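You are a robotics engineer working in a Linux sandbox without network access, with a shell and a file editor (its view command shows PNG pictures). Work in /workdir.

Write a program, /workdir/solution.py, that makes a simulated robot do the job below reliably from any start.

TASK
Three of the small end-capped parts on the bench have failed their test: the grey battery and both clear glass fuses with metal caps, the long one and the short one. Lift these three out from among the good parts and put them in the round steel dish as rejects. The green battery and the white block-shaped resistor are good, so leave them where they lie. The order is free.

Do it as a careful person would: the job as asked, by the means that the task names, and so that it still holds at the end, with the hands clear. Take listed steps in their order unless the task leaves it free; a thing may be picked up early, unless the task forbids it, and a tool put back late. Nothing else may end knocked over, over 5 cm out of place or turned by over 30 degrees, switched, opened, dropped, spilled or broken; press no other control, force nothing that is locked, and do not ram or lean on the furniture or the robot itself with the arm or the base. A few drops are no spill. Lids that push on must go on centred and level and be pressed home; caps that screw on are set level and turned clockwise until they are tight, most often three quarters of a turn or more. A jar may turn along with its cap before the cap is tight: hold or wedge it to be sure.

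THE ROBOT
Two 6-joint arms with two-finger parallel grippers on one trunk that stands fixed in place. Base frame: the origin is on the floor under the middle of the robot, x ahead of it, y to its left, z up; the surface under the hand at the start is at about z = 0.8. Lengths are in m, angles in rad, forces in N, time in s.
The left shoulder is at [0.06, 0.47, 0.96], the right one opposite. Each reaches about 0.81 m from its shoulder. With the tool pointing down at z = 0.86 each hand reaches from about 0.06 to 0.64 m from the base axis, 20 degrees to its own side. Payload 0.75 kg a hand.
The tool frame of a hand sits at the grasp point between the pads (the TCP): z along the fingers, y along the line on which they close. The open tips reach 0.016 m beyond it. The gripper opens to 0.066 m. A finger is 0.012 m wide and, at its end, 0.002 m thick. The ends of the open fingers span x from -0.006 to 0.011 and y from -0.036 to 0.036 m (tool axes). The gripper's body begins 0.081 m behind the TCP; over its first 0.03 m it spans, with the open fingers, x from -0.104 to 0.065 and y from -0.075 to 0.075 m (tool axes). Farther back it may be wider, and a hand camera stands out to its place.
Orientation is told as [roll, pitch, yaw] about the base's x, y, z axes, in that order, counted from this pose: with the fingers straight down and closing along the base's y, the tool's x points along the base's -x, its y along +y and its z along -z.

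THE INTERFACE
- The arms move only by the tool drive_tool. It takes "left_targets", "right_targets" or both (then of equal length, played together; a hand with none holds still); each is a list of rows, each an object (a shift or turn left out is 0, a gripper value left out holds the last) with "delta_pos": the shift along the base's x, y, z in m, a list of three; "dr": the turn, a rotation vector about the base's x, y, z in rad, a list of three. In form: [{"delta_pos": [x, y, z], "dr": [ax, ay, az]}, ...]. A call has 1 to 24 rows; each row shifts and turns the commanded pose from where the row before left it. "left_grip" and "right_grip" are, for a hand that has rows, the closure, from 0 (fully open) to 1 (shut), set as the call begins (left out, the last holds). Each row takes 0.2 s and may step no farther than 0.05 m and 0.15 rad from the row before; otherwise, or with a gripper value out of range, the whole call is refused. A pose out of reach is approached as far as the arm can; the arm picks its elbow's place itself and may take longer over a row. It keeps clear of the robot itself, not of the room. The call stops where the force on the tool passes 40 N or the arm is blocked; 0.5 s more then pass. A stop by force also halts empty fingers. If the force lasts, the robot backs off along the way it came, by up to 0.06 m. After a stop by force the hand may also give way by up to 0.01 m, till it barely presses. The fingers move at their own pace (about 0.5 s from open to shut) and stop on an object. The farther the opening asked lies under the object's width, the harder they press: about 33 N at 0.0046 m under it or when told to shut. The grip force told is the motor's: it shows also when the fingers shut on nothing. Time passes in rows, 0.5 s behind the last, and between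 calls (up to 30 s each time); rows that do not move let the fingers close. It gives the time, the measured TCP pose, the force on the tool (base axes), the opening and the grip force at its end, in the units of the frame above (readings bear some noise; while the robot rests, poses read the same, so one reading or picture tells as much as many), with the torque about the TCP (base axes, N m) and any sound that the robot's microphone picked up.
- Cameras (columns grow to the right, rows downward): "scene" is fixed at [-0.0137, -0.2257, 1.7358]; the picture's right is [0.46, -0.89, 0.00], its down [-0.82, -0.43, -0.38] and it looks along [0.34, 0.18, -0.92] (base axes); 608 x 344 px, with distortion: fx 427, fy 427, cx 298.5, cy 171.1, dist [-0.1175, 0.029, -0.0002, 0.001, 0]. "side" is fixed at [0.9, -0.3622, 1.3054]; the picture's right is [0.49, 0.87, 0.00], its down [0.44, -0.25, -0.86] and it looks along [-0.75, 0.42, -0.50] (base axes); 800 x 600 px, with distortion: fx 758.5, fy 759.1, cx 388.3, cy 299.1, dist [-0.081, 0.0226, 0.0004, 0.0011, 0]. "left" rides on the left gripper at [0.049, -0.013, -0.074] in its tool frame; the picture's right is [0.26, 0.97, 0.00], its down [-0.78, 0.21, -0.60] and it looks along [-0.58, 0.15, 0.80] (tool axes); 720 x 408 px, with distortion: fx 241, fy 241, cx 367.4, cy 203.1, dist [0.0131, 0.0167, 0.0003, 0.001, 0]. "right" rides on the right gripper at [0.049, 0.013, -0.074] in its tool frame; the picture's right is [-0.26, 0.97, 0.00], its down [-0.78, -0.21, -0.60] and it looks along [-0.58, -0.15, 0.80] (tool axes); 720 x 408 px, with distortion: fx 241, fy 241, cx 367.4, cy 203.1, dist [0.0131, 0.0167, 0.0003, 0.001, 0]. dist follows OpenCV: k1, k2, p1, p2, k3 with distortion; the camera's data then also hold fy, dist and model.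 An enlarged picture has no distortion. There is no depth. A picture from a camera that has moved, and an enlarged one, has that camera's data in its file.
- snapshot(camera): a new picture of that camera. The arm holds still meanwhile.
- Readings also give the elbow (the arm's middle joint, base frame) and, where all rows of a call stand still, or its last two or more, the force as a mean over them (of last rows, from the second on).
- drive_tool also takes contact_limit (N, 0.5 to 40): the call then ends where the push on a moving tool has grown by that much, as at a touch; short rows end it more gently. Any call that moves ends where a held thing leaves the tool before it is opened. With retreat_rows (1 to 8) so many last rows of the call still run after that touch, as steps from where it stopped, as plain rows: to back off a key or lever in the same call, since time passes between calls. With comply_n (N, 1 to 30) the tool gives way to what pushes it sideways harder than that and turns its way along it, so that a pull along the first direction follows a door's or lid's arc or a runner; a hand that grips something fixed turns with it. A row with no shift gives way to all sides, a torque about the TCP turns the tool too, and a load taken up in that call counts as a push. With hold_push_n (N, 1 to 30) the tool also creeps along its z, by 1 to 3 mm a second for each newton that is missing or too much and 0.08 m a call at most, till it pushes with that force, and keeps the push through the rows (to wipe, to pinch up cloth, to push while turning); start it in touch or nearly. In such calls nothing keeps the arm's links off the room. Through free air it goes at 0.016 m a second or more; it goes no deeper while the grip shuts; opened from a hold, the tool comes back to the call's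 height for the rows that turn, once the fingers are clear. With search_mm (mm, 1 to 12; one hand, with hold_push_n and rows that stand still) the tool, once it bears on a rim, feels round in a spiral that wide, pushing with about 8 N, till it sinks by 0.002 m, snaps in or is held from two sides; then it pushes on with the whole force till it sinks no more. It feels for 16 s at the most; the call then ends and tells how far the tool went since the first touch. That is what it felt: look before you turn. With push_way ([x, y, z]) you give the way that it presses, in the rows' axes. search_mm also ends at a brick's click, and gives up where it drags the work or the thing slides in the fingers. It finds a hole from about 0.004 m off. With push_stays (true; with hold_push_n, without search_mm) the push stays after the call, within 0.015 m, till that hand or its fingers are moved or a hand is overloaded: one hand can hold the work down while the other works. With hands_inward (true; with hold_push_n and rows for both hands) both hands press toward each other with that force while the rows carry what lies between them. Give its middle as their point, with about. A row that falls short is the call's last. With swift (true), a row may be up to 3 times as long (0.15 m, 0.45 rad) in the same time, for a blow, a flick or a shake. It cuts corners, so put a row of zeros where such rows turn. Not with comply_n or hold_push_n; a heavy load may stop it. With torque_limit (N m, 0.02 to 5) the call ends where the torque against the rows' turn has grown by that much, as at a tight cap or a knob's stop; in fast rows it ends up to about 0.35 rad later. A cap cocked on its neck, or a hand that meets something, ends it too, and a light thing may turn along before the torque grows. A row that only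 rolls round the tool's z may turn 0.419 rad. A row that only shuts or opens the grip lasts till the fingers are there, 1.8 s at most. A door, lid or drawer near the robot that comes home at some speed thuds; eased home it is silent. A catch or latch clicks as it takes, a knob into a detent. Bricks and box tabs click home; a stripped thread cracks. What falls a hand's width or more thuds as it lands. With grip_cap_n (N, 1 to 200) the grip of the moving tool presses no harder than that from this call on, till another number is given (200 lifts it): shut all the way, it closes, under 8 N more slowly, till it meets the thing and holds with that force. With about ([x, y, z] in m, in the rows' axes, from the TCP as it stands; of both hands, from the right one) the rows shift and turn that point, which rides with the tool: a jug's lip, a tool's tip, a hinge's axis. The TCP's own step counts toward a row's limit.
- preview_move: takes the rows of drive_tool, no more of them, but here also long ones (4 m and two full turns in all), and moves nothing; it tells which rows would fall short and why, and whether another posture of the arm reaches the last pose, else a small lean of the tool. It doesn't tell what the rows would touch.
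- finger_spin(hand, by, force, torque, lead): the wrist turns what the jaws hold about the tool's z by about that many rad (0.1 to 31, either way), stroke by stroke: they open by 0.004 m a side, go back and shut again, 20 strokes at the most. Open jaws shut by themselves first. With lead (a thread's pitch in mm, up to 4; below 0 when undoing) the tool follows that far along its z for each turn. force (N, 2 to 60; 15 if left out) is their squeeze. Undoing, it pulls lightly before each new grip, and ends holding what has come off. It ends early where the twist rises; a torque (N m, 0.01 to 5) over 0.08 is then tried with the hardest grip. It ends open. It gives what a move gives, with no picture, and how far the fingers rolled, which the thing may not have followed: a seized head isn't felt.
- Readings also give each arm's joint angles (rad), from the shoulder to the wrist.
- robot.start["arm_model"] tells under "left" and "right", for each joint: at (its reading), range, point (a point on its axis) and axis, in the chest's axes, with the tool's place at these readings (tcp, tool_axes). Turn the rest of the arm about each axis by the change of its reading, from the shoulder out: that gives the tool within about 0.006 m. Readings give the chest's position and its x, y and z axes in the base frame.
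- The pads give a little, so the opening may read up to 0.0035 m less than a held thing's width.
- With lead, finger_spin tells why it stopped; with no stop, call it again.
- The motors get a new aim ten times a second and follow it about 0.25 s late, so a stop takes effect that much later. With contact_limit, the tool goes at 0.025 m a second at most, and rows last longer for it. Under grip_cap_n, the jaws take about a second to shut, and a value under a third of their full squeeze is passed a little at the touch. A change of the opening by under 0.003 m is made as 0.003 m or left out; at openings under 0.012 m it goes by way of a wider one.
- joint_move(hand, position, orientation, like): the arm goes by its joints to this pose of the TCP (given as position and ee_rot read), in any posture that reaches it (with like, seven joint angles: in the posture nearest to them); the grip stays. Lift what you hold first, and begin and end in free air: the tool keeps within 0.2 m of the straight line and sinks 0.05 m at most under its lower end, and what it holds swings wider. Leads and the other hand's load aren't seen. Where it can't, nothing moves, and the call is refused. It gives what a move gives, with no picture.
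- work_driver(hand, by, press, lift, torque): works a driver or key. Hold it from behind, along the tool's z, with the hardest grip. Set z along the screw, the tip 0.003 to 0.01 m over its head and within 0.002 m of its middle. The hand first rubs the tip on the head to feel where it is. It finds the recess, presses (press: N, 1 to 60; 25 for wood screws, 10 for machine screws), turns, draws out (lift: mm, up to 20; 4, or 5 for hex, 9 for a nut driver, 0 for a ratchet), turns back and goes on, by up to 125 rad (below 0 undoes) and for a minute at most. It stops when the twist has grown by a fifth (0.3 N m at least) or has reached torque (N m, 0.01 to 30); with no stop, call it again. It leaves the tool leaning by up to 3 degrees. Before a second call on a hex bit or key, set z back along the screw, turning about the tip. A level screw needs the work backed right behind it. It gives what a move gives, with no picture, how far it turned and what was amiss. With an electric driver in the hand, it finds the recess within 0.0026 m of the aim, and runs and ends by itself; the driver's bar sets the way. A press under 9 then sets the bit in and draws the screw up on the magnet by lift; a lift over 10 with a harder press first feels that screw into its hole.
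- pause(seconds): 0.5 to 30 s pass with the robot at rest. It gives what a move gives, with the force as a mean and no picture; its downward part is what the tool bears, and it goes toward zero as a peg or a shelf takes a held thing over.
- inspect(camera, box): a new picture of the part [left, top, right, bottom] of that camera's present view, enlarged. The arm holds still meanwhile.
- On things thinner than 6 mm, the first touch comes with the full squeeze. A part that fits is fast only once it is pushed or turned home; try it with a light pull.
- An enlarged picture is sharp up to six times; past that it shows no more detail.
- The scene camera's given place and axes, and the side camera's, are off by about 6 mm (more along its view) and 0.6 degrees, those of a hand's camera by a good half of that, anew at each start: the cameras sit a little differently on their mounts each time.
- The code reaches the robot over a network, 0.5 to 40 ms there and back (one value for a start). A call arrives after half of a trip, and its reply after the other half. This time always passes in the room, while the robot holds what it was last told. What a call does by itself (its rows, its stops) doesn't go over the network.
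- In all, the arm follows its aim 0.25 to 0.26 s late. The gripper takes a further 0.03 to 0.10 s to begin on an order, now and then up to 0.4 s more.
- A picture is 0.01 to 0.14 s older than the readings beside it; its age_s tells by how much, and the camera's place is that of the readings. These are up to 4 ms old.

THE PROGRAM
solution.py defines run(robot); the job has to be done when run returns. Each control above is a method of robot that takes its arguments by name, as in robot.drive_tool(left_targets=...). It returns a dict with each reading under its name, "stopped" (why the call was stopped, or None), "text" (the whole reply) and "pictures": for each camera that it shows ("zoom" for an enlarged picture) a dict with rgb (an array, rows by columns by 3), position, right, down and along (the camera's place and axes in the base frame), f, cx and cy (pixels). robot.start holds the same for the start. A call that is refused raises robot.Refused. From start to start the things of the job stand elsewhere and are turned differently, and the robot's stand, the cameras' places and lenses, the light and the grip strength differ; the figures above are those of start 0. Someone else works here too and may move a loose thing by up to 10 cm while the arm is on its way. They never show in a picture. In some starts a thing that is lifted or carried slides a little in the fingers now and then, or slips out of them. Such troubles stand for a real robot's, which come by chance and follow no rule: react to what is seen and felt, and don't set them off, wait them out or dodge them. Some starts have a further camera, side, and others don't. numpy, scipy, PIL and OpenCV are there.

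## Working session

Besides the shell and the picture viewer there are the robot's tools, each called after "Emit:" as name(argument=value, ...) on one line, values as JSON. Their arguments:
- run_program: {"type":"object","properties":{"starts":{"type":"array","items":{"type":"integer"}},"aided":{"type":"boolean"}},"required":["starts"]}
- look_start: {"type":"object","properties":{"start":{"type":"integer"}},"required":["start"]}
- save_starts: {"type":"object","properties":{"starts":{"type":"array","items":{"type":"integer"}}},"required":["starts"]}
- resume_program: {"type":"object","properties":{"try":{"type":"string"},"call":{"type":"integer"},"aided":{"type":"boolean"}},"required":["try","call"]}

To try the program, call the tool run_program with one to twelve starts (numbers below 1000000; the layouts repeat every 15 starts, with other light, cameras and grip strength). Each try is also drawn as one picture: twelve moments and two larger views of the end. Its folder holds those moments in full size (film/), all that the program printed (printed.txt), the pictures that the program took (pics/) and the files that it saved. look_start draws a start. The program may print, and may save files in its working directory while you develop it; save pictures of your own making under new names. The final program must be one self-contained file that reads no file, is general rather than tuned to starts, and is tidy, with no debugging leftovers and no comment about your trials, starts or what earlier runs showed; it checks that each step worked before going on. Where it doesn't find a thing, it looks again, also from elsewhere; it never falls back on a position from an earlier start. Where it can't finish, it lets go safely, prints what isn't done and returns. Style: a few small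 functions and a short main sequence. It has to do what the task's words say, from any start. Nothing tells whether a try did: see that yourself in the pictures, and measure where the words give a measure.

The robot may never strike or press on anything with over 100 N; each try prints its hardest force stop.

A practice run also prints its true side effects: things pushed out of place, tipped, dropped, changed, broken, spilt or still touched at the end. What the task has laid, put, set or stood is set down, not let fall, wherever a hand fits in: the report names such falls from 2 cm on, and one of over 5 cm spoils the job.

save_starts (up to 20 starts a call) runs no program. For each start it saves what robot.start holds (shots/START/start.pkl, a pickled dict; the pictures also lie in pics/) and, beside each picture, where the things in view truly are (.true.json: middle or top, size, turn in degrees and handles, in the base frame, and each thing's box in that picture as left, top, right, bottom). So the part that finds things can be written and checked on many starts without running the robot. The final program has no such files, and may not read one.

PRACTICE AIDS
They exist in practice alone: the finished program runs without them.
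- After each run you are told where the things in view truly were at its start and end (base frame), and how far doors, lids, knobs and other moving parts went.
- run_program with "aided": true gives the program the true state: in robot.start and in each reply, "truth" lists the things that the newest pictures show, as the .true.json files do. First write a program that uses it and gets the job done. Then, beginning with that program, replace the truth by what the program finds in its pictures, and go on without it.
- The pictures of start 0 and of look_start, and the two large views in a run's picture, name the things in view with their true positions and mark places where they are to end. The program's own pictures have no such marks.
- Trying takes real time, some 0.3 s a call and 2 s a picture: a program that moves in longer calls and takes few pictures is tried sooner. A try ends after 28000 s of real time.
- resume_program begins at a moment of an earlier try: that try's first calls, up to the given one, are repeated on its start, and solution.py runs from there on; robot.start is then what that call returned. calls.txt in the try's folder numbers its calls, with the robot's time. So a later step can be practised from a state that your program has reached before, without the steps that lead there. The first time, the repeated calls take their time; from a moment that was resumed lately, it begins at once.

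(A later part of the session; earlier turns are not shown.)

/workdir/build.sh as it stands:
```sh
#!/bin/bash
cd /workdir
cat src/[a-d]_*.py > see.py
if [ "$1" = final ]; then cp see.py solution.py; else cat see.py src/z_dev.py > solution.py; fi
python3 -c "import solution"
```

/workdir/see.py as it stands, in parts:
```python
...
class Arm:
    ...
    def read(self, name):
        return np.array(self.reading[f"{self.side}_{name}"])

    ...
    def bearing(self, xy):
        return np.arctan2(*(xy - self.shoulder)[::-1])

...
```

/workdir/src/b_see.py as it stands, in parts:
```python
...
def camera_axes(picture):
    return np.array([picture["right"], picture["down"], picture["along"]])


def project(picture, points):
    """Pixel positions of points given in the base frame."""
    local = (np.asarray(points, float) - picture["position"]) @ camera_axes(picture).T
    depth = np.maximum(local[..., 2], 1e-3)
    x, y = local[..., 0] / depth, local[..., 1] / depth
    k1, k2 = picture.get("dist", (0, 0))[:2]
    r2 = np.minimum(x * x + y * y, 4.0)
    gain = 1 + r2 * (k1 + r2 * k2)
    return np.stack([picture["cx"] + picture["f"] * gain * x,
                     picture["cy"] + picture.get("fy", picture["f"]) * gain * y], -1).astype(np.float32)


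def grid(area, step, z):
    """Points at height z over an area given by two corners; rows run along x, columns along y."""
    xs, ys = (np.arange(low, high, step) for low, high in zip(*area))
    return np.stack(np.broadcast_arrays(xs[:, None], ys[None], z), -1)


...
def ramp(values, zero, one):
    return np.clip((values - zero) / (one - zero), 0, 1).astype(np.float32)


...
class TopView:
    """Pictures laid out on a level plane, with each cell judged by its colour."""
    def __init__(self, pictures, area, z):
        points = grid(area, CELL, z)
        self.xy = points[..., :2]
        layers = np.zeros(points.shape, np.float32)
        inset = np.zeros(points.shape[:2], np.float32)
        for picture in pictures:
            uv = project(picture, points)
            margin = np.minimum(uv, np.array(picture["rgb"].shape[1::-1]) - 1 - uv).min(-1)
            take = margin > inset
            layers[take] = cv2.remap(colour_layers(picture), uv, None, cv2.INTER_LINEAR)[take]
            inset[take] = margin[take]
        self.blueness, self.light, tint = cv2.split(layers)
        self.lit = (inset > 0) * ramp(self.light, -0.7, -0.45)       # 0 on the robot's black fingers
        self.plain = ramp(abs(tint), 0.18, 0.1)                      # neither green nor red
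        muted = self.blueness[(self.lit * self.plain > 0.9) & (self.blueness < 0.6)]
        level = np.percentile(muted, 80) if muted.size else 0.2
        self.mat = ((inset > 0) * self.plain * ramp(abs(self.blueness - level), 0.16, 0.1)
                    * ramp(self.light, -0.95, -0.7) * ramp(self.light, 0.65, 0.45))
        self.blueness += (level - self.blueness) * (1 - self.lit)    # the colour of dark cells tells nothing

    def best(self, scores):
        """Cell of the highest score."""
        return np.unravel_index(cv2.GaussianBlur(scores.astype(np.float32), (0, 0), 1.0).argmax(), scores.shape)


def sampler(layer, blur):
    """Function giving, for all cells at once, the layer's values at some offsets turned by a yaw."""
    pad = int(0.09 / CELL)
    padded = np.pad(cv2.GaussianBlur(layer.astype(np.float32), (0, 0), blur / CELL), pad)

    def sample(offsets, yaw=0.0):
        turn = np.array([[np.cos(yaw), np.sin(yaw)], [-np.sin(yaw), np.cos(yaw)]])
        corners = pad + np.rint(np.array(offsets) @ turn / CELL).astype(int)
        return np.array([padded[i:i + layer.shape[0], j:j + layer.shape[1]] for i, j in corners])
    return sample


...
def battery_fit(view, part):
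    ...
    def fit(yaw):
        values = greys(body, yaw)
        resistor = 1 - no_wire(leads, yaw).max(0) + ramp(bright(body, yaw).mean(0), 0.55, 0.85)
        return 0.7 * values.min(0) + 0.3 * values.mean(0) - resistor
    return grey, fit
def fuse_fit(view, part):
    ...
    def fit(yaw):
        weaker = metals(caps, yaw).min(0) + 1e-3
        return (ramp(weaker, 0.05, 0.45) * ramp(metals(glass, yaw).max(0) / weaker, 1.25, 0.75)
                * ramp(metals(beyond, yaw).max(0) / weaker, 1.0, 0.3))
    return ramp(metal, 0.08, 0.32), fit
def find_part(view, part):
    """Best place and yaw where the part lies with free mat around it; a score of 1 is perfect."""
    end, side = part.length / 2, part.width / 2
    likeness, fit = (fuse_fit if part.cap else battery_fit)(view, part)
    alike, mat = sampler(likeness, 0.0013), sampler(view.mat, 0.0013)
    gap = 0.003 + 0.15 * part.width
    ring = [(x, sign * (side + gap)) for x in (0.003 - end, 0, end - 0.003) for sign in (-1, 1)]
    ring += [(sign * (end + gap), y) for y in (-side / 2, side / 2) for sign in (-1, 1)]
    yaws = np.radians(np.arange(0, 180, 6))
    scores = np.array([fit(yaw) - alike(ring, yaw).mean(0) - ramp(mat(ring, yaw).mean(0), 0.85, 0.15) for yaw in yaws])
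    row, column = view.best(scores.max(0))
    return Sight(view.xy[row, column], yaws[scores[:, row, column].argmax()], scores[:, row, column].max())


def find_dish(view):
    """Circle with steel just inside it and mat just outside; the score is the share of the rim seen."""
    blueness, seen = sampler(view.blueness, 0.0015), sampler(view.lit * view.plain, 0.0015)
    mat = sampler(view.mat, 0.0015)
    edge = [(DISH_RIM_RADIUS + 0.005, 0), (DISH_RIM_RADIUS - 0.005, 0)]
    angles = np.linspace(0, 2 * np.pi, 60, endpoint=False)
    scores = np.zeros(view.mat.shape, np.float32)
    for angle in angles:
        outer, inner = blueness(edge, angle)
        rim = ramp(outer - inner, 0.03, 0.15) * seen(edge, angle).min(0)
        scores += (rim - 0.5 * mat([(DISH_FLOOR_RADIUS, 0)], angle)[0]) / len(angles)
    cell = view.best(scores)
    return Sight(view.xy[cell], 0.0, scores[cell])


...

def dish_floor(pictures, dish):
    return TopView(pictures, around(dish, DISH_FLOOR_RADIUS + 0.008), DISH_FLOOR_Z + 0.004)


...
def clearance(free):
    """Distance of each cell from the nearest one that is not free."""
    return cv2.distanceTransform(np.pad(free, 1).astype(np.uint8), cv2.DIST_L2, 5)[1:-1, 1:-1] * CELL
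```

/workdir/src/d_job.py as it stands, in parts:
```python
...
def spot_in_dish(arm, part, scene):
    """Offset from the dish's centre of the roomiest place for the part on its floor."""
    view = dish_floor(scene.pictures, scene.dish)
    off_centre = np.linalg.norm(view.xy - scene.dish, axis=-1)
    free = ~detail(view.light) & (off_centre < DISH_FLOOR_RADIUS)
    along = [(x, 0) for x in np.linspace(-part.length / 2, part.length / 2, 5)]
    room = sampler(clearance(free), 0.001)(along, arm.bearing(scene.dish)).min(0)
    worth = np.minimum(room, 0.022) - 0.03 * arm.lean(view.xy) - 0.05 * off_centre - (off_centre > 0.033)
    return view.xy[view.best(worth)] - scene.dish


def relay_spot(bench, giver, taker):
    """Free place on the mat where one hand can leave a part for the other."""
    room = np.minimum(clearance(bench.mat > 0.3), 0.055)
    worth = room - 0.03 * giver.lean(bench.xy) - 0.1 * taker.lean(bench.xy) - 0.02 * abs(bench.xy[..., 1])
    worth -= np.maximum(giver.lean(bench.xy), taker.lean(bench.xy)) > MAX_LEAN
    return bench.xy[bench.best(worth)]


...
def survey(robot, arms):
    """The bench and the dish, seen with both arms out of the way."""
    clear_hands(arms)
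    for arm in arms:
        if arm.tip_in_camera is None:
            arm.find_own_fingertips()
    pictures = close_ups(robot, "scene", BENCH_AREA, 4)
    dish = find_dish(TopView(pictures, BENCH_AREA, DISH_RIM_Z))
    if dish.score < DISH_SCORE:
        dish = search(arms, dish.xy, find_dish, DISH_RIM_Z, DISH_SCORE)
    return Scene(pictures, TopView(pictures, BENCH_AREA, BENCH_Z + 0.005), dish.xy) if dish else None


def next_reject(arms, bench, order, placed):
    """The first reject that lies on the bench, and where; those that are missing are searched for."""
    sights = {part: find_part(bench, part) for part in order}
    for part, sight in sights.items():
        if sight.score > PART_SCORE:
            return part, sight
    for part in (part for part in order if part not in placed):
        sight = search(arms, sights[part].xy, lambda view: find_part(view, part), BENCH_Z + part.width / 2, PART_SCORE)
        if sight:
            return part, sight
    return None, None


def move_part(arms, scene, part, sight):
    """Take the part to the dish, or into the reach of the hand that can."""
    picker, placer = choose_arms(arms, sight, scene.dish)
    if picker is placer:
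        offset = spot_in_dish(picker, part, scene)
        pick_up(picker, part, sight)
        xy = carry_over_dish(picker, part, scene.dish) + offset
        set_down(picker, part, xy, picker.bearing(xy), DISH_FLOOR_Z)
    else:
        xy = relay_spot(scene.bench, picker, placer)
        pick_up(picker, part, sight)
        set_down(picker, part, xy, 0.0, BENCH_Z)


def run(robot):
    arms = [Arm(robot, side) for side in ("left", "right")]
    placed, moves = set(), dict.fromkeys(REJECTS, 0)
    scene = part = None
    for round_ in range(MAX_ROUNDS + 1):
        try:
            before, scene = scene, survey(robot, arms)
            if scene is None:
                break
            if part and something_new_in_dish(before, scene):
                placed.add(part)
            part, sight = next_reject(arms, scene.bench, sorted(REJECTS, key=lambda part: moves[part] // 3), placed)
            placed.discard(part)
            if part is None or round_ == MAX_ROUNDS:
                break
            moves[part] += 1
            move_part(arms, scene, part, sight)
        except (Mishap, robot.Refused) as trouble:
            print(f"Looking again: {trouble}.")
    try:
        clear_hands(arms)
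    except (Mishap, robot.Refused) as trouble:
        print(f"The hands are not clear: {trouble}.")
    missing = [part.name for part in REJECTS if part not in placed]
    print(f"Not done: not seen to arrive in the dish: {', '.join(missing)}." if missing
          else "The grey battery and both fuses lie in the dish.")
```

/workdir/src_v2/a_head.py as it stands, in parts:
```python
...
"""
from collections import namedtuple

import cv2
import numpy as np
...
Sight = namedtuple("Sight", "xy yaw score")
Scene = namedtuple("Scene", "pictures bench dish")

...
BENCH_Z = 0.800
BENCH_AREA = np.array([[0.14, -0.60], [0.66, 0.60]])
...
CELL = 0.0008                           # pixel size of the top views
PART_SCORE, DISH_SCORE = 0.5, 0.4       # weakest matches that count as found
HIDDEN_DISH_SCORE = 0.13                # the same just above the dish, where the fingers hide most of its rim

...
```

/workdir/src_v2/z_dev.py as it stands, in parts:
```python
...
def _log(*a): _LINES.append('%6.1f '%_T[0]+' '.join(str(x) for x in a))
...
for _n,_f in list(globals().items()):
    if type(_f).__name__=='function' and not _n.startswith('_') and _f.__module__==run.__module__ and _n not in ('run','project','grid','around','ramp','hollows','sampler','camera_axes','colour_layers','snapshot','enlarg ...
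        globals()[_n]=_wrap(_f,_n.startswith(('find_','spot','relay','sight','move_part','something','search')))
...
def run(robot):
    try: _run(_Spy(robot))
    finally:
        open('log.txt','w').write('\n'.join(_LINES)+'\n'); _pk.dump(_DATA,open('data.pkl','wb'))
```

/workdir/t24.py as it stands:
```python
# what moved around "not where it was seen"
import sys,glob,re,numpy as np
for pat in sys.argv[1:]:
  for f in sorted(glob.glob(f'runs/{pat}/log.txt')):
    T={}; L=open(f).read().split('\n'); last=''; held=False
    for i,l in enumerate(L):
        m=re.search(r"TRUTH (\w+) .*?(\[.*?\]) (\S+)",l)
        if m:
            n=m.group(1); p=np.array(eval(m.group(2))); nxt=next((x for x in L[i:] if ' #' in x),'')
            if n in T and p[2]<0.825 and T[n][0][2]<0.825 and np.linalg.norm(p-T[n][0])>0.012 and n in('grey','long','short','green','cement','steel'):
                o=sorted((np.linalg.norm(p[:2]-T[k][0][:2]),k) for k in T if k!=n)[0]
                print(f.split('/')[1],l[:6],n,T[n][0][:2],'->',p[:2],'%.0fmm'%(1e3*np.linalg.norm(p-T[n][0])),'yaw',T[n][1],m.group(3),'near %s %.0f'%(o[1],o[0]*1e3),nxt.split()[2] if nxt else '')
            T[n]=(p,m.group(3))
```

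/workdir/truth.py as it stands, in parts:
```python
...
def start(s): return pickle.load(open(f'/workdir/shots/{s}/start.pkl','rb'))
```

```bash
cd /workdir && python3 - <<'E'
p='src/a_head.py'; s=open(p).read()
s=s.replace("from collections import namedtuple\n","from collections import namedtuple\nfrom functools import reduce\n")
open(p,'w').write(s)
p='src/b_see.py'; s=open(p).read()
s=s.replace("""    local = (np.asarray(points, float) - picture["position"]) @ camera_axes(picture).T
""","""    local = np.float32(points - np.float32(picture["position"])) @ np.float32(camera_axes(picture).T)
""")
s=s.replace("""    return np.stack(np.broadcast_arrays(xs[:, None], ys[None], z), -1)
""","""    return np.stack(np.broadcast_arrays(xs[:, None], ys[None], z), -1).astype(np.float32)
""")
s=s.replace("""        for picture in pictures:
            uv = project(picture, points)
            margin = np.minimum(uv, np.array(picture["rgb"].shape[1::-1]) - 1 - uv).min(-1)
""","""        for picture in pictures:
            uv = np.vstack([project(picture, band) for band in np.array_split(points, 10)])
            margin = np.minimum(uv, np.float32(picture["rgb"].shape[1::-1]) - 1 - uv).min(-1)
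""")
s=s.replace('''        return np.array([padded[i:i + layer.shape[0], j:j + layer.shape[1]] for i, j in corners])
    return sample
''','''        return [padded[i:i + rows, j:j + columns] for i, j in corners]
    return sample


def least(layers):
    return reduce(np.minimum, layers)


def most(layers):
    return reduce(np.maximum, layers)


def mean(layers):
    return sum(layers) / len(layers)
''')
s=s.replace("""    pad = int(0.09 / CELL)
""","""    pad, (rows, columns) = int(0.09 / CELL), layer.shape
""")
import re
s=s.replace("1 - no_wire(leads, yaw).max(0) + ramp(bright(body, yaw).mean(0), 0.55, 0.85)","1 - most(no_wire(leads, yaw)) + ramp(mean(bright(body, yaw)), 0.55, 0.85)")
s=s.replace("0.7 * values.min(0) + 0.3 * values.mean(0)","0.7 * least(values) + 0.3 * mean(values)")
s=s.replace("metals(caps, yaw).min(0)","least(metals(caps, yaw))").replace("metals(glass, yaw).max(0)","most(metals(glass, yaw))").replace("metals(beyond, yaw).max(0)","most(metals(beyond, yaw))")
s=s.replace("seen(edge, angle).min(0)","least(seen(edge, angle))")
a=s.index("    yaws = np.radians(np.arange(0, 180, 6))"); b=s.index("def find_dish")
s=s[:a]+'''    scores, yaws = np.full_like(view.mat, -9), np.zeros_like(view.mat)
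    for yaw in np.radians(np.arange(0, 180, 6)):
        score = fit(yaw) - mean(alike(ring, yaw)) - ramp(mean(mat(ring, yaw)), 0.85, 0.15)
        yaws[score > scores] = yaw
        scores = np.maximum(scores, score)
    cell = view.best(scores)
    return Sight(view.xy[cell].astype(float), float(yaws[cell]), scores[cell])


'''+s[b:]
s=s.replace("return Sight(view.xy[cell], 0.0, scores[cell])","return Sight(view.xy[cell].astype(float), 0.0, scores[cell])")
open(p,'w').write(s)
p='src/d_job.py'; s=open(p).read()
s=s.replace("room = sampler(clearance(free), 0.001)(along, arm.bearing(scene.dish)).min(0)","room = least(sampler(clearance(free), 0.001)(along, arm.bearing(scene.dish)))")
open(p,'w').write(s)
p='src/z_dev.py'; s=open(p).read()
s=s.replace("'battery_fit','fuse_fit'","'battery_fit','fuse_fit','least','most','mean'")
s=s.replace("open('log.txt','w')","import resource; _log('peak MB',resource.getrusage(0).ru_maxrss//1000); open('log.txt','w')")
open(p,'w').write(s)
E
grep -n "\.min(0)\|\.max(0)\|\.mean(0)" src/[a-d]*.py; ./build.sh; python3 t25.py; python3 -c "
import resource,numpy,cv2; print(resource.getrusage(0).ru_maxrss/1e3)
from scipy.spatial.transform import Rotation; print(resource.getrusage(0).ru_maxrss/1e3,numpy.__version__)"
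```

```text
src/d_job.py:130:    for xy in (np.clip(guess, SEARCH_PLACES.min(0), SEARCH_PLACES.max(0)), *SEARCH_PLACES):
13 (346, 608, 3)
rss MB 153.056
view         kept   31 MB peak   78 MB  1.10 s 
(650, 1500)
dish         kept    0 MB peak   78 MB  1.20 s Sight(xy=array([ 0.28080001, -0.264     ]), yaw=0.0, score=np.float32(0.7700734))
grey battery kept    0 MB peak   61 MB  0.61 s Sight(xy=array([ 0.324 , -0.0232]), yaw=0.41887903213500977, score=np.float32(0.95881766))
long fuse    kept    0 MB peak   53 MB  0.50 s Sight(xy=array([ 0.23999999, -0.0184    ]), yaw=2.8274333477020264, score=np.float32(0.6379032))
short fuse   kept    0 MB peak   53 MB  0.50 s Sight(xy=array([ 0.4224, -0.1096]), yaw=0.5235987901687622, score=np.float32(0.79679316))
43.832
78.964 2.3.5
```

```bash
cd /workdir && python3 - <<'E'
p='src/a_head.py'; s=open(p).read()
s=s.replace('"pictures bench dish"','"pictures dish"')
open(p,'w').write(s)
p='src/b_see.py'; s=open(p).read()
s=s.replace('''def dish_floor(pictures, dish):''','''def whole_bench(pictures):
    return TopView(pictures, BENCH_AREA, BENCH_Z + 0.005)


def dish_floor(pictures, dish):''')
open(p,'w').write(s)
p='src/d_job.py'; s=open(p).read()
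s=s.replace("Scene(pictures, TopView(pictures, BENCH_AREA, BENCH_Z + 0.005), dish.xy)","Scene(pictures, dish.xy)")
s=s.replace("def relay_spot(bench, giver, taker):","def relay_spot(scene, giver, taker):").replace('''for the other."""
    room =''','''for the other."""
    bench = whole_bench(scene.pictures)
    room =''').replace("relay_spot(scene.bench,","relay_spot(scene,")
s=s.replace("def next_reject(arms, bench, order, placed):","def next_reject(arms, scene, order, placed):").replace("    sights = {part: find_part(bench","    bench = whole_bench(scene.pictures)\n    sights = {part: find_part(bench").replace("next_reject(arms, scene.bench,","next_reject(arms, scene,")
open(p,'w').write(s)
p='src/z_dev.py'; s=open(p).read()
s=s.replace("'least',","'least','whole_bench',")
open(p,'w').write(s)
E
./build.sh; python3 rep.py '008*' | grep -v maxF | cut -c1-130; python3 rep.py '008*' | grep maxF | awk '{print $3,$5,$6}' | sort -t"'" -k4 | tail -4; python3 t24.py '008*'
```

```text
== 008_start25 t  177.2
   dish 0.77 0.49h 0.76 0.47h 0.76 0.49h 0.76
    108.6 TRUTH steel parts dish [0.277, -0.257, 0.821] 86.0 0
== 008_start27 t  266.0
   dish 0.99 0.99 0.99 0.42h 0.99 0.43h 0.99 0.39h 0.99
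    46.0 ! MISHAP left arm: stopped in row 6 (left hand): the held thing left the tool; the commanded pose is now the measured one
    68.5 ! MISHAP the grey battery is not where it was seen
== 008_start28 t  341.2
   dish 0.85 0.86 0.53h 0.86 0.86 0.52h 0.86 0.86 0.49h 0.86
== 008_start29 t  285.6
   dish 1.00 1.00 1.00 1.00 0.54h 1.00 0.53h 1.00 0.58h 1.00
    28.5 ! MISHAP the grey battery is not where it was seen
    66.0 ! MISHAP left arm: stopped in row 5 (left hand): the held thing left the tool; the commanded pose is now the measured one
    106.5 ! MISHAP left arm: stopped in row 6 (left hand): the held thing left the tool; the commanded pose is now the measured on
== 008_start30 t  170.4
   dish 0.81 0.48h 0.83 0.47h 0.83 0.46h 0.83
== 008_start35 t  233.2
   dish 0.78 0.79 0.54h 0.79 0.49h 0.79 0.48h 0.79
== 008_start37 t  178.8
   dish 0.88 0.53h 0.88 0.51h 0.88 0.51h 0.87
    172.0 TRUTH steel parts dish [0.325, -0.302, 0.821] 146.0 0
== 008_start38 t  169.8
   dish 0.92 0.60h 0.91 0.56h 0.91 0.57h 0.91
== 008_start39 t  168.9
   dish 0.86 0.61h 0.87 0.61h 0.87 0.61h 0.87
#30 '23 #31
#31 '21 #25
#34 '27 #25
#83 '24 #52
008_start27   64.6 grey [0.321 0.202] -> [0.407 0.176] 90mm yaw -149.0 -147.0 near green 60 line_up/open_to
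008_start29   25.6 grey [0.3   0.398] -> [0.304 0.348] 50mm yaw 27.0 31.0 near cement 77 pick_up/line_up
```

```bash
cd /workdir && sed -i 's/^HIDDEN_DISH_SCORE = 0.13 /HIDDEN_DISH_SCORE = 0.23 /' src/a_head.py && ./build.sh && cat >> solution.py <<'E'

# ---- fault injection (development only)
_n=[0]; _survey=survey; _find_dish=find_dish
def _mode(robot):
    d=[t for t in robot.start['truth'] if 'dish' in t['name']]
    return d[0]['centre'][:2] if d else None
def survey(robot,arms):
    global find_dish
    _n[0]+=1; k=_n[0]
    if k==4:   # the fixed camera fails to show the dish
        def once(view):
            global find_dish
            find_dish=_find_dish
            return Sight(np.array([0.3,0.4]),0.0,0.1)
        find_dish=once
    s=_survey(robot,arms)
    shift={1:(0.0,0.09),2:(0.08,0.0),3:(-0.04,-0.07),5:(-0.06,0.02)}.get(k)
    if s and shift: _log('! MISHAP-inject shift',shift); s=s._replace(dish=s.dish+shift)
    return s
E
python3 -c "import solution"
```

```text
(no output)
```

Emit:
run_program(starts=[26,33,34,30], aided=true)

```text
start 26: the program ran to its end; ended at 314 s after 366 calls; force stops 0; side effects: none; picture: runs/009_start26/film.png
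truly, at the start (base frame, m): grey penlight cell middle [0.46, 0.181, 0.807], turned 109.0 degrees; steel parts dish middle [0.395, -0.077, 0.821], turned 174.0 degrees; long glass fuse middle [0.286, 0.159, 0.803], turned 157.0 degrees; short glass fuse middle [0.298, 0.075, 0.803], turned 166.0 degrees; green penlight cell middle [0.484, 0.053, 0.807], turned -178.0 degrees; cement power resistor middle [0.292, 0.29, 0.804], turned 6.0 degrees; calculator clear key middle [0.541, -0.091, 0.816], slid to -0.0 (shut 0.0, open 0.002); calculator zero key middle [0.541, -0.114, 0.816], slid to -0.0 (shut 0.0, open 0.002); calculator equals key middle [0.541, -0.137, 0.816], slid to -0.0 (shut 0.0, open 0.002); calculator one key middle [0.564, -0.091, 0.816], slid to -0.0 (shut 0.0, open 0.002); calculator plus key middle [0.541, -0.16, 0.816], slid to -0.0 (shut 0.0, open 0.002); calculator two key middle [0.564, -0.114, 0.816], slid to -0.0 (shut 0.0, open 0.002); calculator three key middle [0.564, -0.137, 0.816], slid to -0.0 (shut 0.0, open 0.002); calculator four key middle [0.586, -0.091, 0.816], slid to -0.0 (shut 0.0, open 0.002); calculator minus key middle [0.564, -0.16, 0.816], slid to -0.0 (shut 0.0, open 0.002); calculator five key middle [0.586, -0.114, 0.816], slid to -0.0 (shut 0.0, open 0.002)
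truly, at the end (base frame, m): grey penlight cell middle [0.401, -0.05, 0.821], turned 126.0 degrees; steel parts dish middle [0.395, -0.077, 0.821], turned 175.0 degrees; long glass fuse middle [0.388, -0.094, 0.817], turned -127.0 degrees; short glass fuse middle [0.42, -0.086, 0.817], turned 124.0 degrees; green penlight cell middle [0.484, 0.053, 0.807], turned -178.0 degrees; cement power resistor middle [0.292, 0.29, 0.804], turned 6.0 degrees; red meter lead middle [0.619, -0.542, 0.806]; black meter lead middle [0.626, -0.544, 0.806]; red meter probe middle [0.646, -0.54, 0.806], turned -90.0 degrees; red meter lead plug middle [0.606, -0.363, 0.84], turned -90.0 degrees
truly, parts that move: calculator clear key slides from 0 (shut) to 2 (open) mm: -0 at the start, -0 to -0 on the way, -0 at the end; calculator zero key slides from 0 (shut) to 2 (open) mm: -0 at the start, -0 to -0 on the way, -0 at the end; calculator equals key slides from 0 (shut) to 2 (open) mm: -0 at the start, -0 to -0 on the way, -0 at the end; calculator one key slides from 0 (shut) to 2 (open) mm: -0 at the start, -0 to -0 on the way, -0 at the end; calculator plus key slides from 0 (shut) to 2 (open) mm: -0 at the start, -0 to -0 on the way, -0 at the end; calculator two key slides from 0 (shut) to 2 (open) mm: -0 at the start, -0 to -0 on the way, -0 at the end; calculator three key slides from 0 (shut) to 2 (open) mm: -0 at the start, -0 to -0 on the way, -0 at the end; calculator four key slides from 0 (shut) to 2 (open) mm: -0 at the start, -0 to -0 on the way, -0 at the end
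Looking again: the dish is not where it was seen.
The grey battery and both fuses lie in the dish.

start 33: the program ran to its end; ended at 204 s after 252 calls; force stops 0; side effects: none; picture: runs/009_start33/film.png
truly, at the start (base frame, m): grey penlight cell middle [0.262, -0.041, 0.807], turned 72.0 degrees; steel parts dish middle [0.35, -0.339, 0.821], turned -102.0 degrees; long glass fuse middle [0.387, -0.233, 0.803], turned -4.0 degrees; short glass fuse middle [0.372, -0.185, 0.803], turned 137.0 degrees; green penlight cell middle [0.494, -0.18, 0.807], turned 72.0 degrees; cement power resistor middle [0.37, 0.029, 0.804], turned -132.0 degrees; red supply lead middle [0.611, 0.388, 0.814]; black supply lead middle [0.645, 0.354, 0.815]; red meter lead plug middle [0.606, -0.363, 0.84], turned -90.0 degrees; black meter lead plug middle [0.606, -0.337, 0.84], turned -90.0 degrees; red lead alligator clip middle [0.588, 0.173, 0.803], turned -104.0 degrees; black supply lead plug middle [0.784, 0.463, 0.874], turned -90.0 degrees; red supply lead plug middle [0.785, 0.497, 0.874], turned -90.0 degrees; pliers middle [0.63, 0.762, 0.808], turned -10.0 degrees; multimeter selector middle [0.66, -0.35, 0.838], turned to 0.0 degrees (shut 0.0, open 120.0); supply output switch middle [0.794, 0.41, 0.87], turned to 10.0 degrees (shut -10.0, open 10.0)
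truly, at the end (base frame, m): grey penlight cell middle [0.33, -0.323, 0.821], turned 31.0 degrees; steel parts dish middle [0.35, -0.338, 0.821], turned -101.0 degrees; long glass fuse middle [0.373, -0.34, 0.817], turned 25.0 degrees; short glass fuse middle [0.334, -0.367, 0.817], turned -156.0 degrees; green penlight cell middle [0.494, -0.18, 0.807], turned 72.0 degrees; cement power resistor middle [0.37, 0.029, 0.804], turned -132.0 degrees; red meter lead middle [0.619, -0.542, 0.806]; black meter lead middle [0.626, -0.544, 0.806]; pliers middle [0.63, 0.762, 0.808], turned -10.0 degrees; red supply lead middle [0.611, 0.388, 0.814]; red meter probe middle [0.646, -0.54, 0.806], turned -90.0 degrees
truly, parts that move: multimeter selector turns from 0 (shut) to 120 (open) degrees: 0 at the start, 0 to 0 on the way, 0 at the end; supply output switch turns from -10 (shut) to 10 (open) degrees: 10 at the start, 10 to 10 on the way, 10 at the end; calculator plus key slides from 0 (shut) to 2 (open) mm: -0 at the start, -0 to -0 on the way, -0 at the end; calculator clear key slides from 0 (shut) to 2 (open) mm: -0 at the start, -0 to -0 on the way, -0 at the end; calculator zero key slides from 0 (shut) to 2 (open) mm: -0 at the start, -0 to -0 on the way, -0 at the end; calculator equals key slides from 0 (shut) to 2 (open) mm: -0 at the start, -0 to -0 on the way, -0 at the end; calculator one key slides from 0 (shut) to 2 (open) mm: -0 at the start, -0 to -0 on the way, -0 at the end; calculator two key slides from 0 (shut) to 2 (open) mm: -0 at the start, -0 to -0 on the way, -0 at the end
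The grey battery and both fuses lie in the dish.

start 34: the program ran to its end; ended at 275 s after 338 calls; force stops 0; side effects: none; picture: runs/009_start34/film.png
truly, at the start (base frame, m): grey penlight cell middle [0.447, 0.267, 0.807], turned 168.0 degrees; steel parts dish middle [0.342, -0.093, 0.821], turned -66.0 degrees; long glass fuse middle [0.37, 0.216, 0.803], turned -84.0 degrees; short glass fuse middle [0.379, 0.128, 0.803], turned -101.0 degrees; green penlight cell middle [0.29, 0.13, 0.807], turned 77.0 degrees; cement power resistor middle [0.393, 0.323, 0.804], turned -160.0 degrees; calculator clear key middle [0.541, -0.091, 0.816], slid to -0.0 (shut 0.0, open 0.002); calculator zero key middle [0.541, -0.114, 0.816], slid to -0.0 (shut 0.0, open 0.002); calculator equals key middle [0.541, -0.137, 0.816], slid to -0.0 (shut 0.0, open 0.002); calculator plus key middle [0.541, -0.16, 0.816], slid to -0.0 (shut 0.0, open 0.002); calculator one key middle [0.564, -0.091, 0.816], slid to -0.0 (shut 0.0, open 0.002); calculator two key middle [0.564, -0.114, 0.816], slid to -0.0 (shut 0.0, open 0.002); calculator three key middle [0.564, -0.137, 0.816], slid to -0.0 (shut 0.0, open 0.002); calculator minus key middle [0.564, -0.16, 0.816], slid to -0.0 (shut 0.0, open 0.002); calculator four key middle [0.586, -0.091, 0.816], slid to -0.0 (shut 0.0, open 0.002); calculator five key middle [0.586, -0.114, 0.816], slid to -0.0 (shut 0.0, open 0.002)
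truly, at the end (base frame, m): grey penlight cell middle [0.33, -0.124, 0.821], turned -128.0 degrees; steel parts dish middle [0.342, -0.093, 0.821], turned -66.0 degrees; long glass fuse middle [0.365, -0.075, 0.817], turned -65.0 degrees; short glass fuse middle [0.365, -0.104, 0.817], turned -71.0 degrees; green penlight cell middle [0.29, 0.13, 0.807], turned 77.0 degrees; cement power resistor middle [0.393, 0.324, 0.804], turned -161.0 degrees; red meter lead middle [0.619, -0.542, 0.806]; black meter lead middle [0.626, -0.544, 0.806]; red meter probe middle [0.646, -0.54, 0.806], turned -90.0 degrees; red meter lead plug middle [0.606, -0.363, 0.84], turned -90.0 degrees; black meter probe middle [0.646, -0.485, 0.806], turned -90.0 degrees; black meter lead plug middle [0.606, -0.337, 0.84], turned -90.0 degrees
truly, parts that move: calculator clear key slides from 0 (shut) to 2 (open) mm: -0 at the start, -0 to -0 on the way, -0 at the end; calculator zero key slides from 0 (shut) to 2 (open) mm: -0 at the start, -0 to -0 on the way, -0 at the end; calculator equals key slides from 0 (shut) to 2 (open) mm: -0 at the start, -0 to -0 on the way, -0 at the end; calculator plus key slides from 0 (shut) to 2 (open) mm: -0 at the start, -0 to -0 on the way, -0 at the end; calculator one key slides from 0 (shut) to 2 (open) mm: -0 at the start, -0 to -0 on the way, -0 at the end; calculator two key slides from 0 (shut) to 2 (open) mm: -0 at the start, -0 to -0 on the way, -0 at the end; calculator three key slides from 0 (shut) to 2 (open) mm: -0 at the start, -0 to -0 on the way, -0 at the end; calculator minus key slides from 0 (shut) to 2 (open) mm: -0 at the start, -0 to -0 on the way, -0 at the end
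Looking again: the grey battery is not where it was seen.
The grey battery and both fuses lie in the dish.

start 30: the program ran to its end; ended at 331 s after 370 calls; force stops 0; side effects: none; picture: runs/009_start30/film.png
truly, at the start (base frame, m): grey penlight cell middle [0.312, 0.005, 0.807], turned 51.0 degrees; steel parts dish middle [0.317, -0.208, 0.821], turned 155.0 degrees; long glass fuse middle [0.238, -0.039, 0.803], turned -84.0 degrees; short glass fuse middle [0.415, -0.034, 0.803], turned 109.0 degrees; green penlight cell middle [0.367, -0.011, 0.807], turned -110.0 degrees; cement power resistor middle [0.425, 0.178, 0.804], turned 152.0 degrees; pen click button middle [0.491, 0.101, 0.804], slid to -0.0 (shut 0.0, open 0.006); calculator clear key middle [0.491, -0.09, 0.816], slid to -0.0 (shut 0.0, open 0.002); red lead alligator clip middle [0.538, 0.173, 0.803], turned -104.0 degrees; ballpoint pen middle [0.558, 0.116, 0.811], turned -167.0 degrees; calculator zero key middle [0.491, -0.113, 0.816], slid to -0.0 (shut 0.0, open 0.002); calculator plus key middle [0.491, -0.159, 0.816], slid to -0.0 (shut 0.0, open 0.002); calculator one key middle [0.514, -0.09, 0.816], slid to -0.0 (shut 0.0, open 0.002); calculator equals key middle [0.491, -0.136, 0.816], slid to -0.0 (shut 0.0, open 0.002); red lead clip jaw middle [0.557, 0.162, 0.804], turned to 0.1 degrees (shut 0.0, open 21.0); calculator two key middle [0.514, -0.113, 0.816], slid to -0.0 (shut 0.0, open 0.002)
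truly, at the end (base frame, m): grey penlight cell middle [0.3, -0.193, 0.821], turned 49.0 degrees; steel parts dish middle [0.317, -0.208, 0.821], turned 155.0 degrees; long glass fuse middle [0.348, -0.223, 0.817], turned -139.0 degrees; short glass fuse middle [0.342, -0.206, 0.817], turned -136.0 degrees; green penlight cell middle [0.367, -0.011, 0.807], turned -110.0 degrees; cement power resistor middle [0.425, 0.178, 0.804], turned 152.0 degrees; red meter lead middle [0.57, -0.542, 0.806]; black meter lead middle [0.576, -0.544, 0.806]; red meter probe middle [0.596, -0.54, 0.806], turned -90.0 degrees; pliers middle [0.58, 0.762, 0.808], turned -10.0 degrees; black meter probe middle [0.596, -0.485, 0.806], turned -90.0 degrees; red meter lead plug middle [0.556, -0.363, 0.84], turned -90.0 degrees; red supply lead middle [0.561, 0.388, 0.814]; black meter lead plug middle [0.556, -0.337, 0.84], turned -90.0 degrees; multimeter selector middle [0.61, -0.35, 0.838], turned to 0.0 degrees (shut 0.0, open 120.0)
truly, parts that move: pen click button slides from 0 (shut) to 6 (open) mm: -0 at the start, -0 to -0 on the way, -0 at the end; calculator clear key slides from 0 (shut) to 2 (open) mm: -0 at the start, -0 to -0 on the way, -0 at the end; calculator zero key slides from 0 (shut) to 2 (open) mm: -0 at the start, -0 to -0 on the way, -0 at the end; calculator plus key slides from 0 (shut) to 2 (open) mm: -0 at the start, -0 to -0 on the way, -0 at the end; calculator one key slides from 0 (shut) to 2 (open) mm: -0 at the start, -0 to -0 on the way, -0 at the end; calculator equals key slides from 0 (shut) to 2 (open) mm: -0 at the start, -0 to -0 on the way, -0 at the end; red lead clip jaw turns from 0 (shut) to 21 (open) degrees: 0.1 at the start, 0.1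 to 0.1 on the way, 0.1 at the end; calculator two key slides from 0 (shut) to 2 (open) mm: -0 at the start, -0 to -0 on the way, -0 at the end
Looking again: the short fuse is not where it was seen.
Looking again: left arm: stopped in row 1 (left hand): the held thing left the tool; the commanded pose is now the measured one.
Not done: not seen to arrive in the dish: long fuse.
```

```bash
cd /workdir; cat build.sh; cat src/a_head.py src/b_see.py
```

```text
#!/bin/bash
cd /workdir
cat src/[a-d]_*.py > see.py
if [ "$1" = final ]; then cp see.py solution.py; else cat see.py src/z_dev.py > solution.py; fi
python3 -c "import solution"
"""Put the grey battery and the two glass fuses into the steel dish.

The fixed camera finds the parts and the dish on the blue mat. A hand's camera then guides the
fingertips round one part at a time; the part is gripped, carried over and set down on the dish's floor.
"""
from collections import namedtuple
from functools import reduce

import cv2
import numpy as np
from scipy.spatial.transform import Rotation

Part = namedtuple("Part", "name length width cap")      # cap: length of a fuse's metal end
Sight = namedtuple("Sight", "xy yaw score")
Scene = namedtuple("Scene", "pictures dish")

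REJECTS = (Part("grey battery", 0.050, 0.014, 0.0),
           Part("long fuse", 0.032, 0.006, 0.006),
           Part("short fuse", 0.020, 0.005, 0.005))

BENCH_Z = 0.800
BENCH_AREA = np.array([[0.14, -0.60], [0.66, 0.60]])
DISH_FLOOR_Z, DISH_FLOOR_RADIUS = 0.814, 0.054
DISH_RIM_Z, DISH_RIM_RADIUS = 0.842, 0.074
CARRY_Z, HOVER_Z, PARK_Z = DISH_RIM_Z + 0.018, BENCH_Z + 0.115, BENCH_Z + 0.23     # heights of the fingertips
SEARCH_PLACES = np.array([(x, y) for y in np.linspace(0.45, -0.45, 6) for x in (0.28, 0.39, 0.5)])

CELL = 0.0008                           # pixel size of the top views
PART_SCORE, DISH_SCORE = 0.5, 0.4       # weakest matches that count as found
HIDDEN_DISH_SCORE = 0.23                # the same just above the dish, where the fingers hide most of its rim

TOOL_DOWN = np.diag([-1.0, 1.0, -1.0])
FINGERTIP = np.array([0.004, 0.0, 0.016])   # midway between the fingers' ends, in the tool frame
MAX_OPENING, GRIP_FORCE, MAX_PUSH = 0.066, 18, 24
WRIST_REACH, HAND_LENGTH = 0.557, 0.216     # from the shoulder with the elbow still bent; from wrist to fingertips
MAX_LEAN = np.radians(27)
MAX_ROUNDS = 18


class Mishap(Exception):
    """A step did not work; the next round starts from a fresh look at the bench."""


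# ---------------------------------------------------------------- pictures

def camera_axes(picture):
    return np.array([picture["right"], picture["down"], picture["along"]])


def project(picture, points):
    """Pixel positions of points given in the base frame."""
    local = np.float32(points - np.float32(picture["position"])) @ np.float32(camera_axes(picture).T)
    depth = np.maximum(local[..., 2], 1e-3)
    x, y = local[..., 0] / depth, local[..., 1] / depth
    k1, k2 = picture.get("dist", (0, 0))[:2]
    r2 = np.minimum(x * x + y * y, 4.0)
    gain = 1 + r2 * (k1 + r2 * k2)
    return np.stack([picture["cx"] + picture["f"] * gain * x,
                     picture["cy"] + picture.get("fy", picture["f"]) * gain * y], -1).astype(np.float32)


def grid(area, step, z):
    """Points at height z over an area given by two corners; rows run along x, columns along y."""
    xs, ys = (np.arange(low, high, step) for low, high in zip(*area))
    return np.stack(np.broadcast_arrays(xs[:, None], ys[None], z), -1).astype(np.float32)


def around(xy, radius):
    return np.array([xy - radius, xy + radius])


def snapshot(robot, camera):
    return robot.snapshot(camera=camera)["pictures"][camera]


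def enlarged(robot, camera, box):
    return robot.inspect(camera=camera, box=[int(edge) for edge in box])["pictures"]["zoom"]


def close_ups(robot, camera, area, tiles):
    """Enlarged pictures of those of the view's tiles by tiles pieces that show some of the area."""
    whole = snapshot(robot, camera)
    size = np.array(whole["rgb"].shape[1::-1])
    uv = project(whole, grid(area, 0.02, BENCH_Z)).reshape(-1, 2)
    pictures = []
    for tile in np.ndindex(tiles, tiles):
        low = np.maximum(size * tile / tiles - 4, 0)
        high = np.minimum(size * np.add(tile, 1) / tiles + 4, size)
        if ((uv > low) & (uv < high)).all(1).any():
            pictures.append(enlarged(robot, camera, [*low, *high]))
    return pictures


def ramp(values, zero, one):
    return np.clip((values - zero) / (one - zero), 0, 1).astype(np.float32)


def disc(width):
    return cv2.getStructuringElement(cv2.MORPH_ELLIPSE, (int(width / CELL) | 1,) * 2)


def hollows(values, width):
    """Depth of all hollows narrower than the width."""
    return cv2.morphologyEx(values, cv2.MORPH_BLACKHAT, disc(width))


def colour_layers(picture):
    """Per pixel: blueness, brightness against the picture's mat, and tint towards green or red."""
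    logs = np.log(cv2.GaussianBlur(picture["rgb"].astype(np.float32), (0, 0), 0.8) + 8)
    red, green, blue = logs.transpose(2, 0, 1)
    blueness, tint = blue - red, green - (red + blue) / 2
    muted = (green > np.log(55)) & (abs(tint) < 0.08) & (blueness < 0.6)
    level = np.log(120)
    if muted.mean() > 0.02:
        level = np.median(green[muted & (blueness >= np.percentile(blueness[muted], 70) - 0.04)])
    return np.dstack([blueness, green - level, tint]).astype(np.float32)


class TopView:
    """Pictures laid out on a level plane, with each cell judged by its colour."""

    def __init__(self, pictures, area, z):
        points = grid(area, CELL, z)
        self.xy = points[..., :2]
        layers = np.zeros(points.shape, np.float32)
        inset = np.zeros(points.shape[:2], np.float32)
        for picture in pictures:
            uv = np.vstack([project(picture, band) for band in np.array_split(points, 10)])
            margin = np.minimum(uv, np.float32(picture["rgb"].shape[1::-1]) - 1 - uv).min(-1)
            take = margin > inset
            layers[take] = cv2.remap(colour_layers(picture), uv, None, cv2.INTER_LINEAR)[take]
            inset[take] = margin[take]
        self.blueness, self.light, tint = cv2.split(layers)
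        self.lit = (inset > 0) * ramp(self.light, -0.7, -0.45)       # 0 on the robot's black fingers
        self.plain = ramp(abs(tint), 0.18, 0.1)                      # neither green nor red
        muted = self.blueness[(self.lit * self.plain > 0.9) & (self.blueness < 0.6)]
        level = np.percentile(muted, 80) if muted.size else 0.2
        self.mat = ((inset > 0) * self.plain * ramp(abs(self.blueness - level), 0.16, 0.1)
                    * ramp(self.light, -0.95, -0.7) * ramp(self.light, 0.65, 0.45))
        self.blueness += (level - self.blueness) * (1 - self.lit)    # the colour of dark cells tells nothing

    def best(self, scores):
        """Cell of the highest score."""
        return np.unravel_index(cv2.GaussianBlur(scores.astype(np.float32), (0, 0), 1.0).argmax(), scores.shape)


def sampler(layer, blur):
    """Function giving, for all cells at once, the layer's values at some offsets turned by a yaw."""
    pad, (rows, columns) = int(0.09 / CELL), layer.shape
    padded = np.pad(cv2.GaussianBlur(layer.astype(np.float32), (0, 0), blur / CELL), pad)

    def sample(offsets, yaw=0.0):
        turn = np.array([[np.cos(yaw), np.sin(yaw)], [-np.sin(yaw), np.cos(yaw)]])
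        corners = pad + np.rint(np.array(offsets) @ turn / CELL).astype(int)
        return [padded[i:i + rows, j:j + columns] for i, j in corners]
    return sample


def least(layers):
    return reduce(np.minimum, layers)


def most(layers):
    return reduce(np.maximum, layers)


def mean(layers):
    return sum(layers) / len(layers)


# ---------------------------------------------------------------- finding things

def battery_fit(view, part):
    """Cells that may belong to the battery, and a function telling how well a whole one fits at a yaw.

    It is a grey patch on the blue mat; the resistor, of much the same size, is white and has leads.
    """
    end, side = part.length / 2, part.width / 2
    contrast = hollows(view.blueness, part.width + 0.012) + 0.1 * hollows(-view.light, 0.005)
    grey = ramp(contrast, 0.035, 0.1) * view.lit * view.plain
    greys, bright = sampler(grey, 0.0013), sampler(hollows(-np.maximum(view.light, -0.2), 0.026), 0.002)
    no_wire = sampler(ramp(cv2.dilate(hollows(-view.light, 0.004), disc(0.012)), 0.12, 0.05) * view.lit, 0.001)
    body = [(x, y) for x in np.linspace(0.003 - end, end - 0.003, 4) for y in (0.003 - side, side - 0.003)]
    leads = [(sign * (end + 0.014), 0) for sign in (-1, 1)]

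    def fit(yaw):
        values = greys(body, yaw)
        resistor = 1 - most(no_wire(leads, yaw)) + ramp(mean(bright(body, yaw)), 0.55, 0.85)
        return 0.7 * least(values) + 0.3 * mean(values) - resistor
    return grey, fit


def fuse_fit(view, part):
    """The same for a fuse: two bright caps with clear glass between them and nothing beyond them."""
    end = part.length / 2
    metal = hollows(view.blueness, part.width + 0.012) + 0.25 * hollows(-view.light, 0.011)
    metal *= ramp(view.light, -0.5, -0.2) * view.plain
    metals = sampler(metal, 0.001)
    caps = [(sign * (end - part.cap / 2), 0) for sign in (-1, 1)]
    glass = [(share * (end - part.cap - 0.003), 0) for share in (-1, 0, 1)]
    beyond = [(x + np.sign(x) * 0.007 * np.cos(angle), 0.007 * np.sin(angle))
              for x, _ in caps for angle in np.radians(np.arange(-120, 121, 30))]

    def fit(yaw):
        weaker = least(metals(caps, yaw)) + 1e-3
        return (ramp(weaker, 0.05, 0.45) * ramp(most(metals(glass, yaw)) / weaker, 1.25, 0.75)
                * ramp(most(metals(beyond, yaw)) / weaker, 1.0, 0.3))
    return ramp(metal, 0.08, 0.32), fit


def find_part(view, part):
    """Best place and yaw where the part lies with free mat around it; a score of 1 is perfect."""
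    end, side = part.length / 2, part.width / 2
    likeness, fit = (fuse_fit if part.cap else battery_fit)(view, part)
    alike, mat = sampler(likeness, 0.0013), sampler(view.mat, 0.0013)
    gap = 0.003 + 0.15 * part.width
    ring = [(x, sign * (side + gap)) for x in (0.003 - end, 0, end - 0.003) for sign in (-1, 1)]
    ring += [(sign * (end + gap), y) for y in (-side / 2, side / 2) for sign in (-1, 1)]
    scores, yaws = np.full_like(view.mat, -9), np.zeros_like(view.mat)
    for yaw in np.radians(np.arange(0, 180, 6)):
        score = fit(yaw) - mean(alike(ring, yaw)) - ramp(mean(mat(ring, yaw)), 0.85, 0.15)
        yaws[score > scores] = yaw
        scores = np.maximum(scores, score)
    cell = view.best(scores)
    return Sight(view.xy[cell].astype(float), float(yaws[cell]), scores[cell])


def find_dish(view):
    """Circle with steel just inside it and mat just outside; the score is the share of the rim seen."""
    blueness, seen = sampler(view.blueness, 0.0015), sampler(view.lit * view.plain, 0.0015)
    mat = sampler(view.mat, 0.0015)
    edge = [(DISH_RIM_RADIUS + 0.005, 0), (DISH_RIM_RADIUS - 0.005, 0)]
    angles = np.linspace(0, 2 * np.pi, 60, endpoint=False)
    scores = np.zeros(view.mat.shape, np.float32)
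    for angle in angles:
        outer, inner = blueness(edge, angle)
        rim = ramp(outer - inner, 0.03, 0.15) * least(seen(edge, angle))
        scores += (rim - 0.5 * mat([(DISH_FLOOR_RADIUS, 0)], angle)[0]) / len(angles)
    cell = view.best(scores)
    return Sight(view.xy[cell].astype(float), 0.0, scores[cell])


def find_fingertips(picture, tip, axes, opening):
    """Where a hand's picture shows the point midway between its fingertips, near the read one."""
    light = colour_layers(picture)[..., 1]
    places = grid(around(np.zeros(2), 0.009), 0.0003, 0.0)

    def brightness(x, y):
        uv = project(picture, tip + (places + (x, y, 0)) @ axes.T)
        return np.minimum(cv2.remap(light, uv, None, cv2.INTER_LINEAR), -0.2)

    scores = 0
    for side in (-1, 1):
        face = side * opening / 2
        for x in (-0.004, 0, 0.004):
            scores += brightness(x, face - side * 0.0006) - brightness(x, face + side * 0.0006)
        for y in (0.0006, 0.0014):
            scores += brightness(0.0056, face + side * y) - brightness(0.0044, face + side * y)
    return tip + axes @ places[np.unravel_index(scores.argmax(), scores.shape)]


def whole_bench(pictures):
    return TopView(pictures, BENCH_AREA, BENCH_Z + 0.005)


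def dish_floor(pictures, dish):
    return TopView(pictures, around(dish, DISH_FLOOR_RADIUS + 0.008), DISH_FLOOR_Z + 0.004)


def detail(values):
    """Cells with fine structure, which the dish's smooth floor lacks."""
    fine = abs(values - cv2.GaussianBlur(values, (0, 0), 0.002 / CELL))
    return cv2.GaussianBlur(fine, (0, 0), 0.0015 / CELL) > 0.035


def something_new_in_dish(before, after):
    old, new = (dish_floor(scene.pictures, after.dish) for scene in (before, after))
    inside = np.linalg.norm(new.xy - after.dish, axis=-1) < DISH_FLOOR_RADIUS + 0.008
    return (detail(new.light - old.light) & inside).sum() * CELL ** 2 > 3e-5


def clearance(free):
    """Distance of each cell from the nearest one that is not free."""
    return cv2.distanceTransform(np.pad(free, 1).astype(np.uint8), cv2.DIST_L2, 5)[1:-1, 1:-1] * CELL
```

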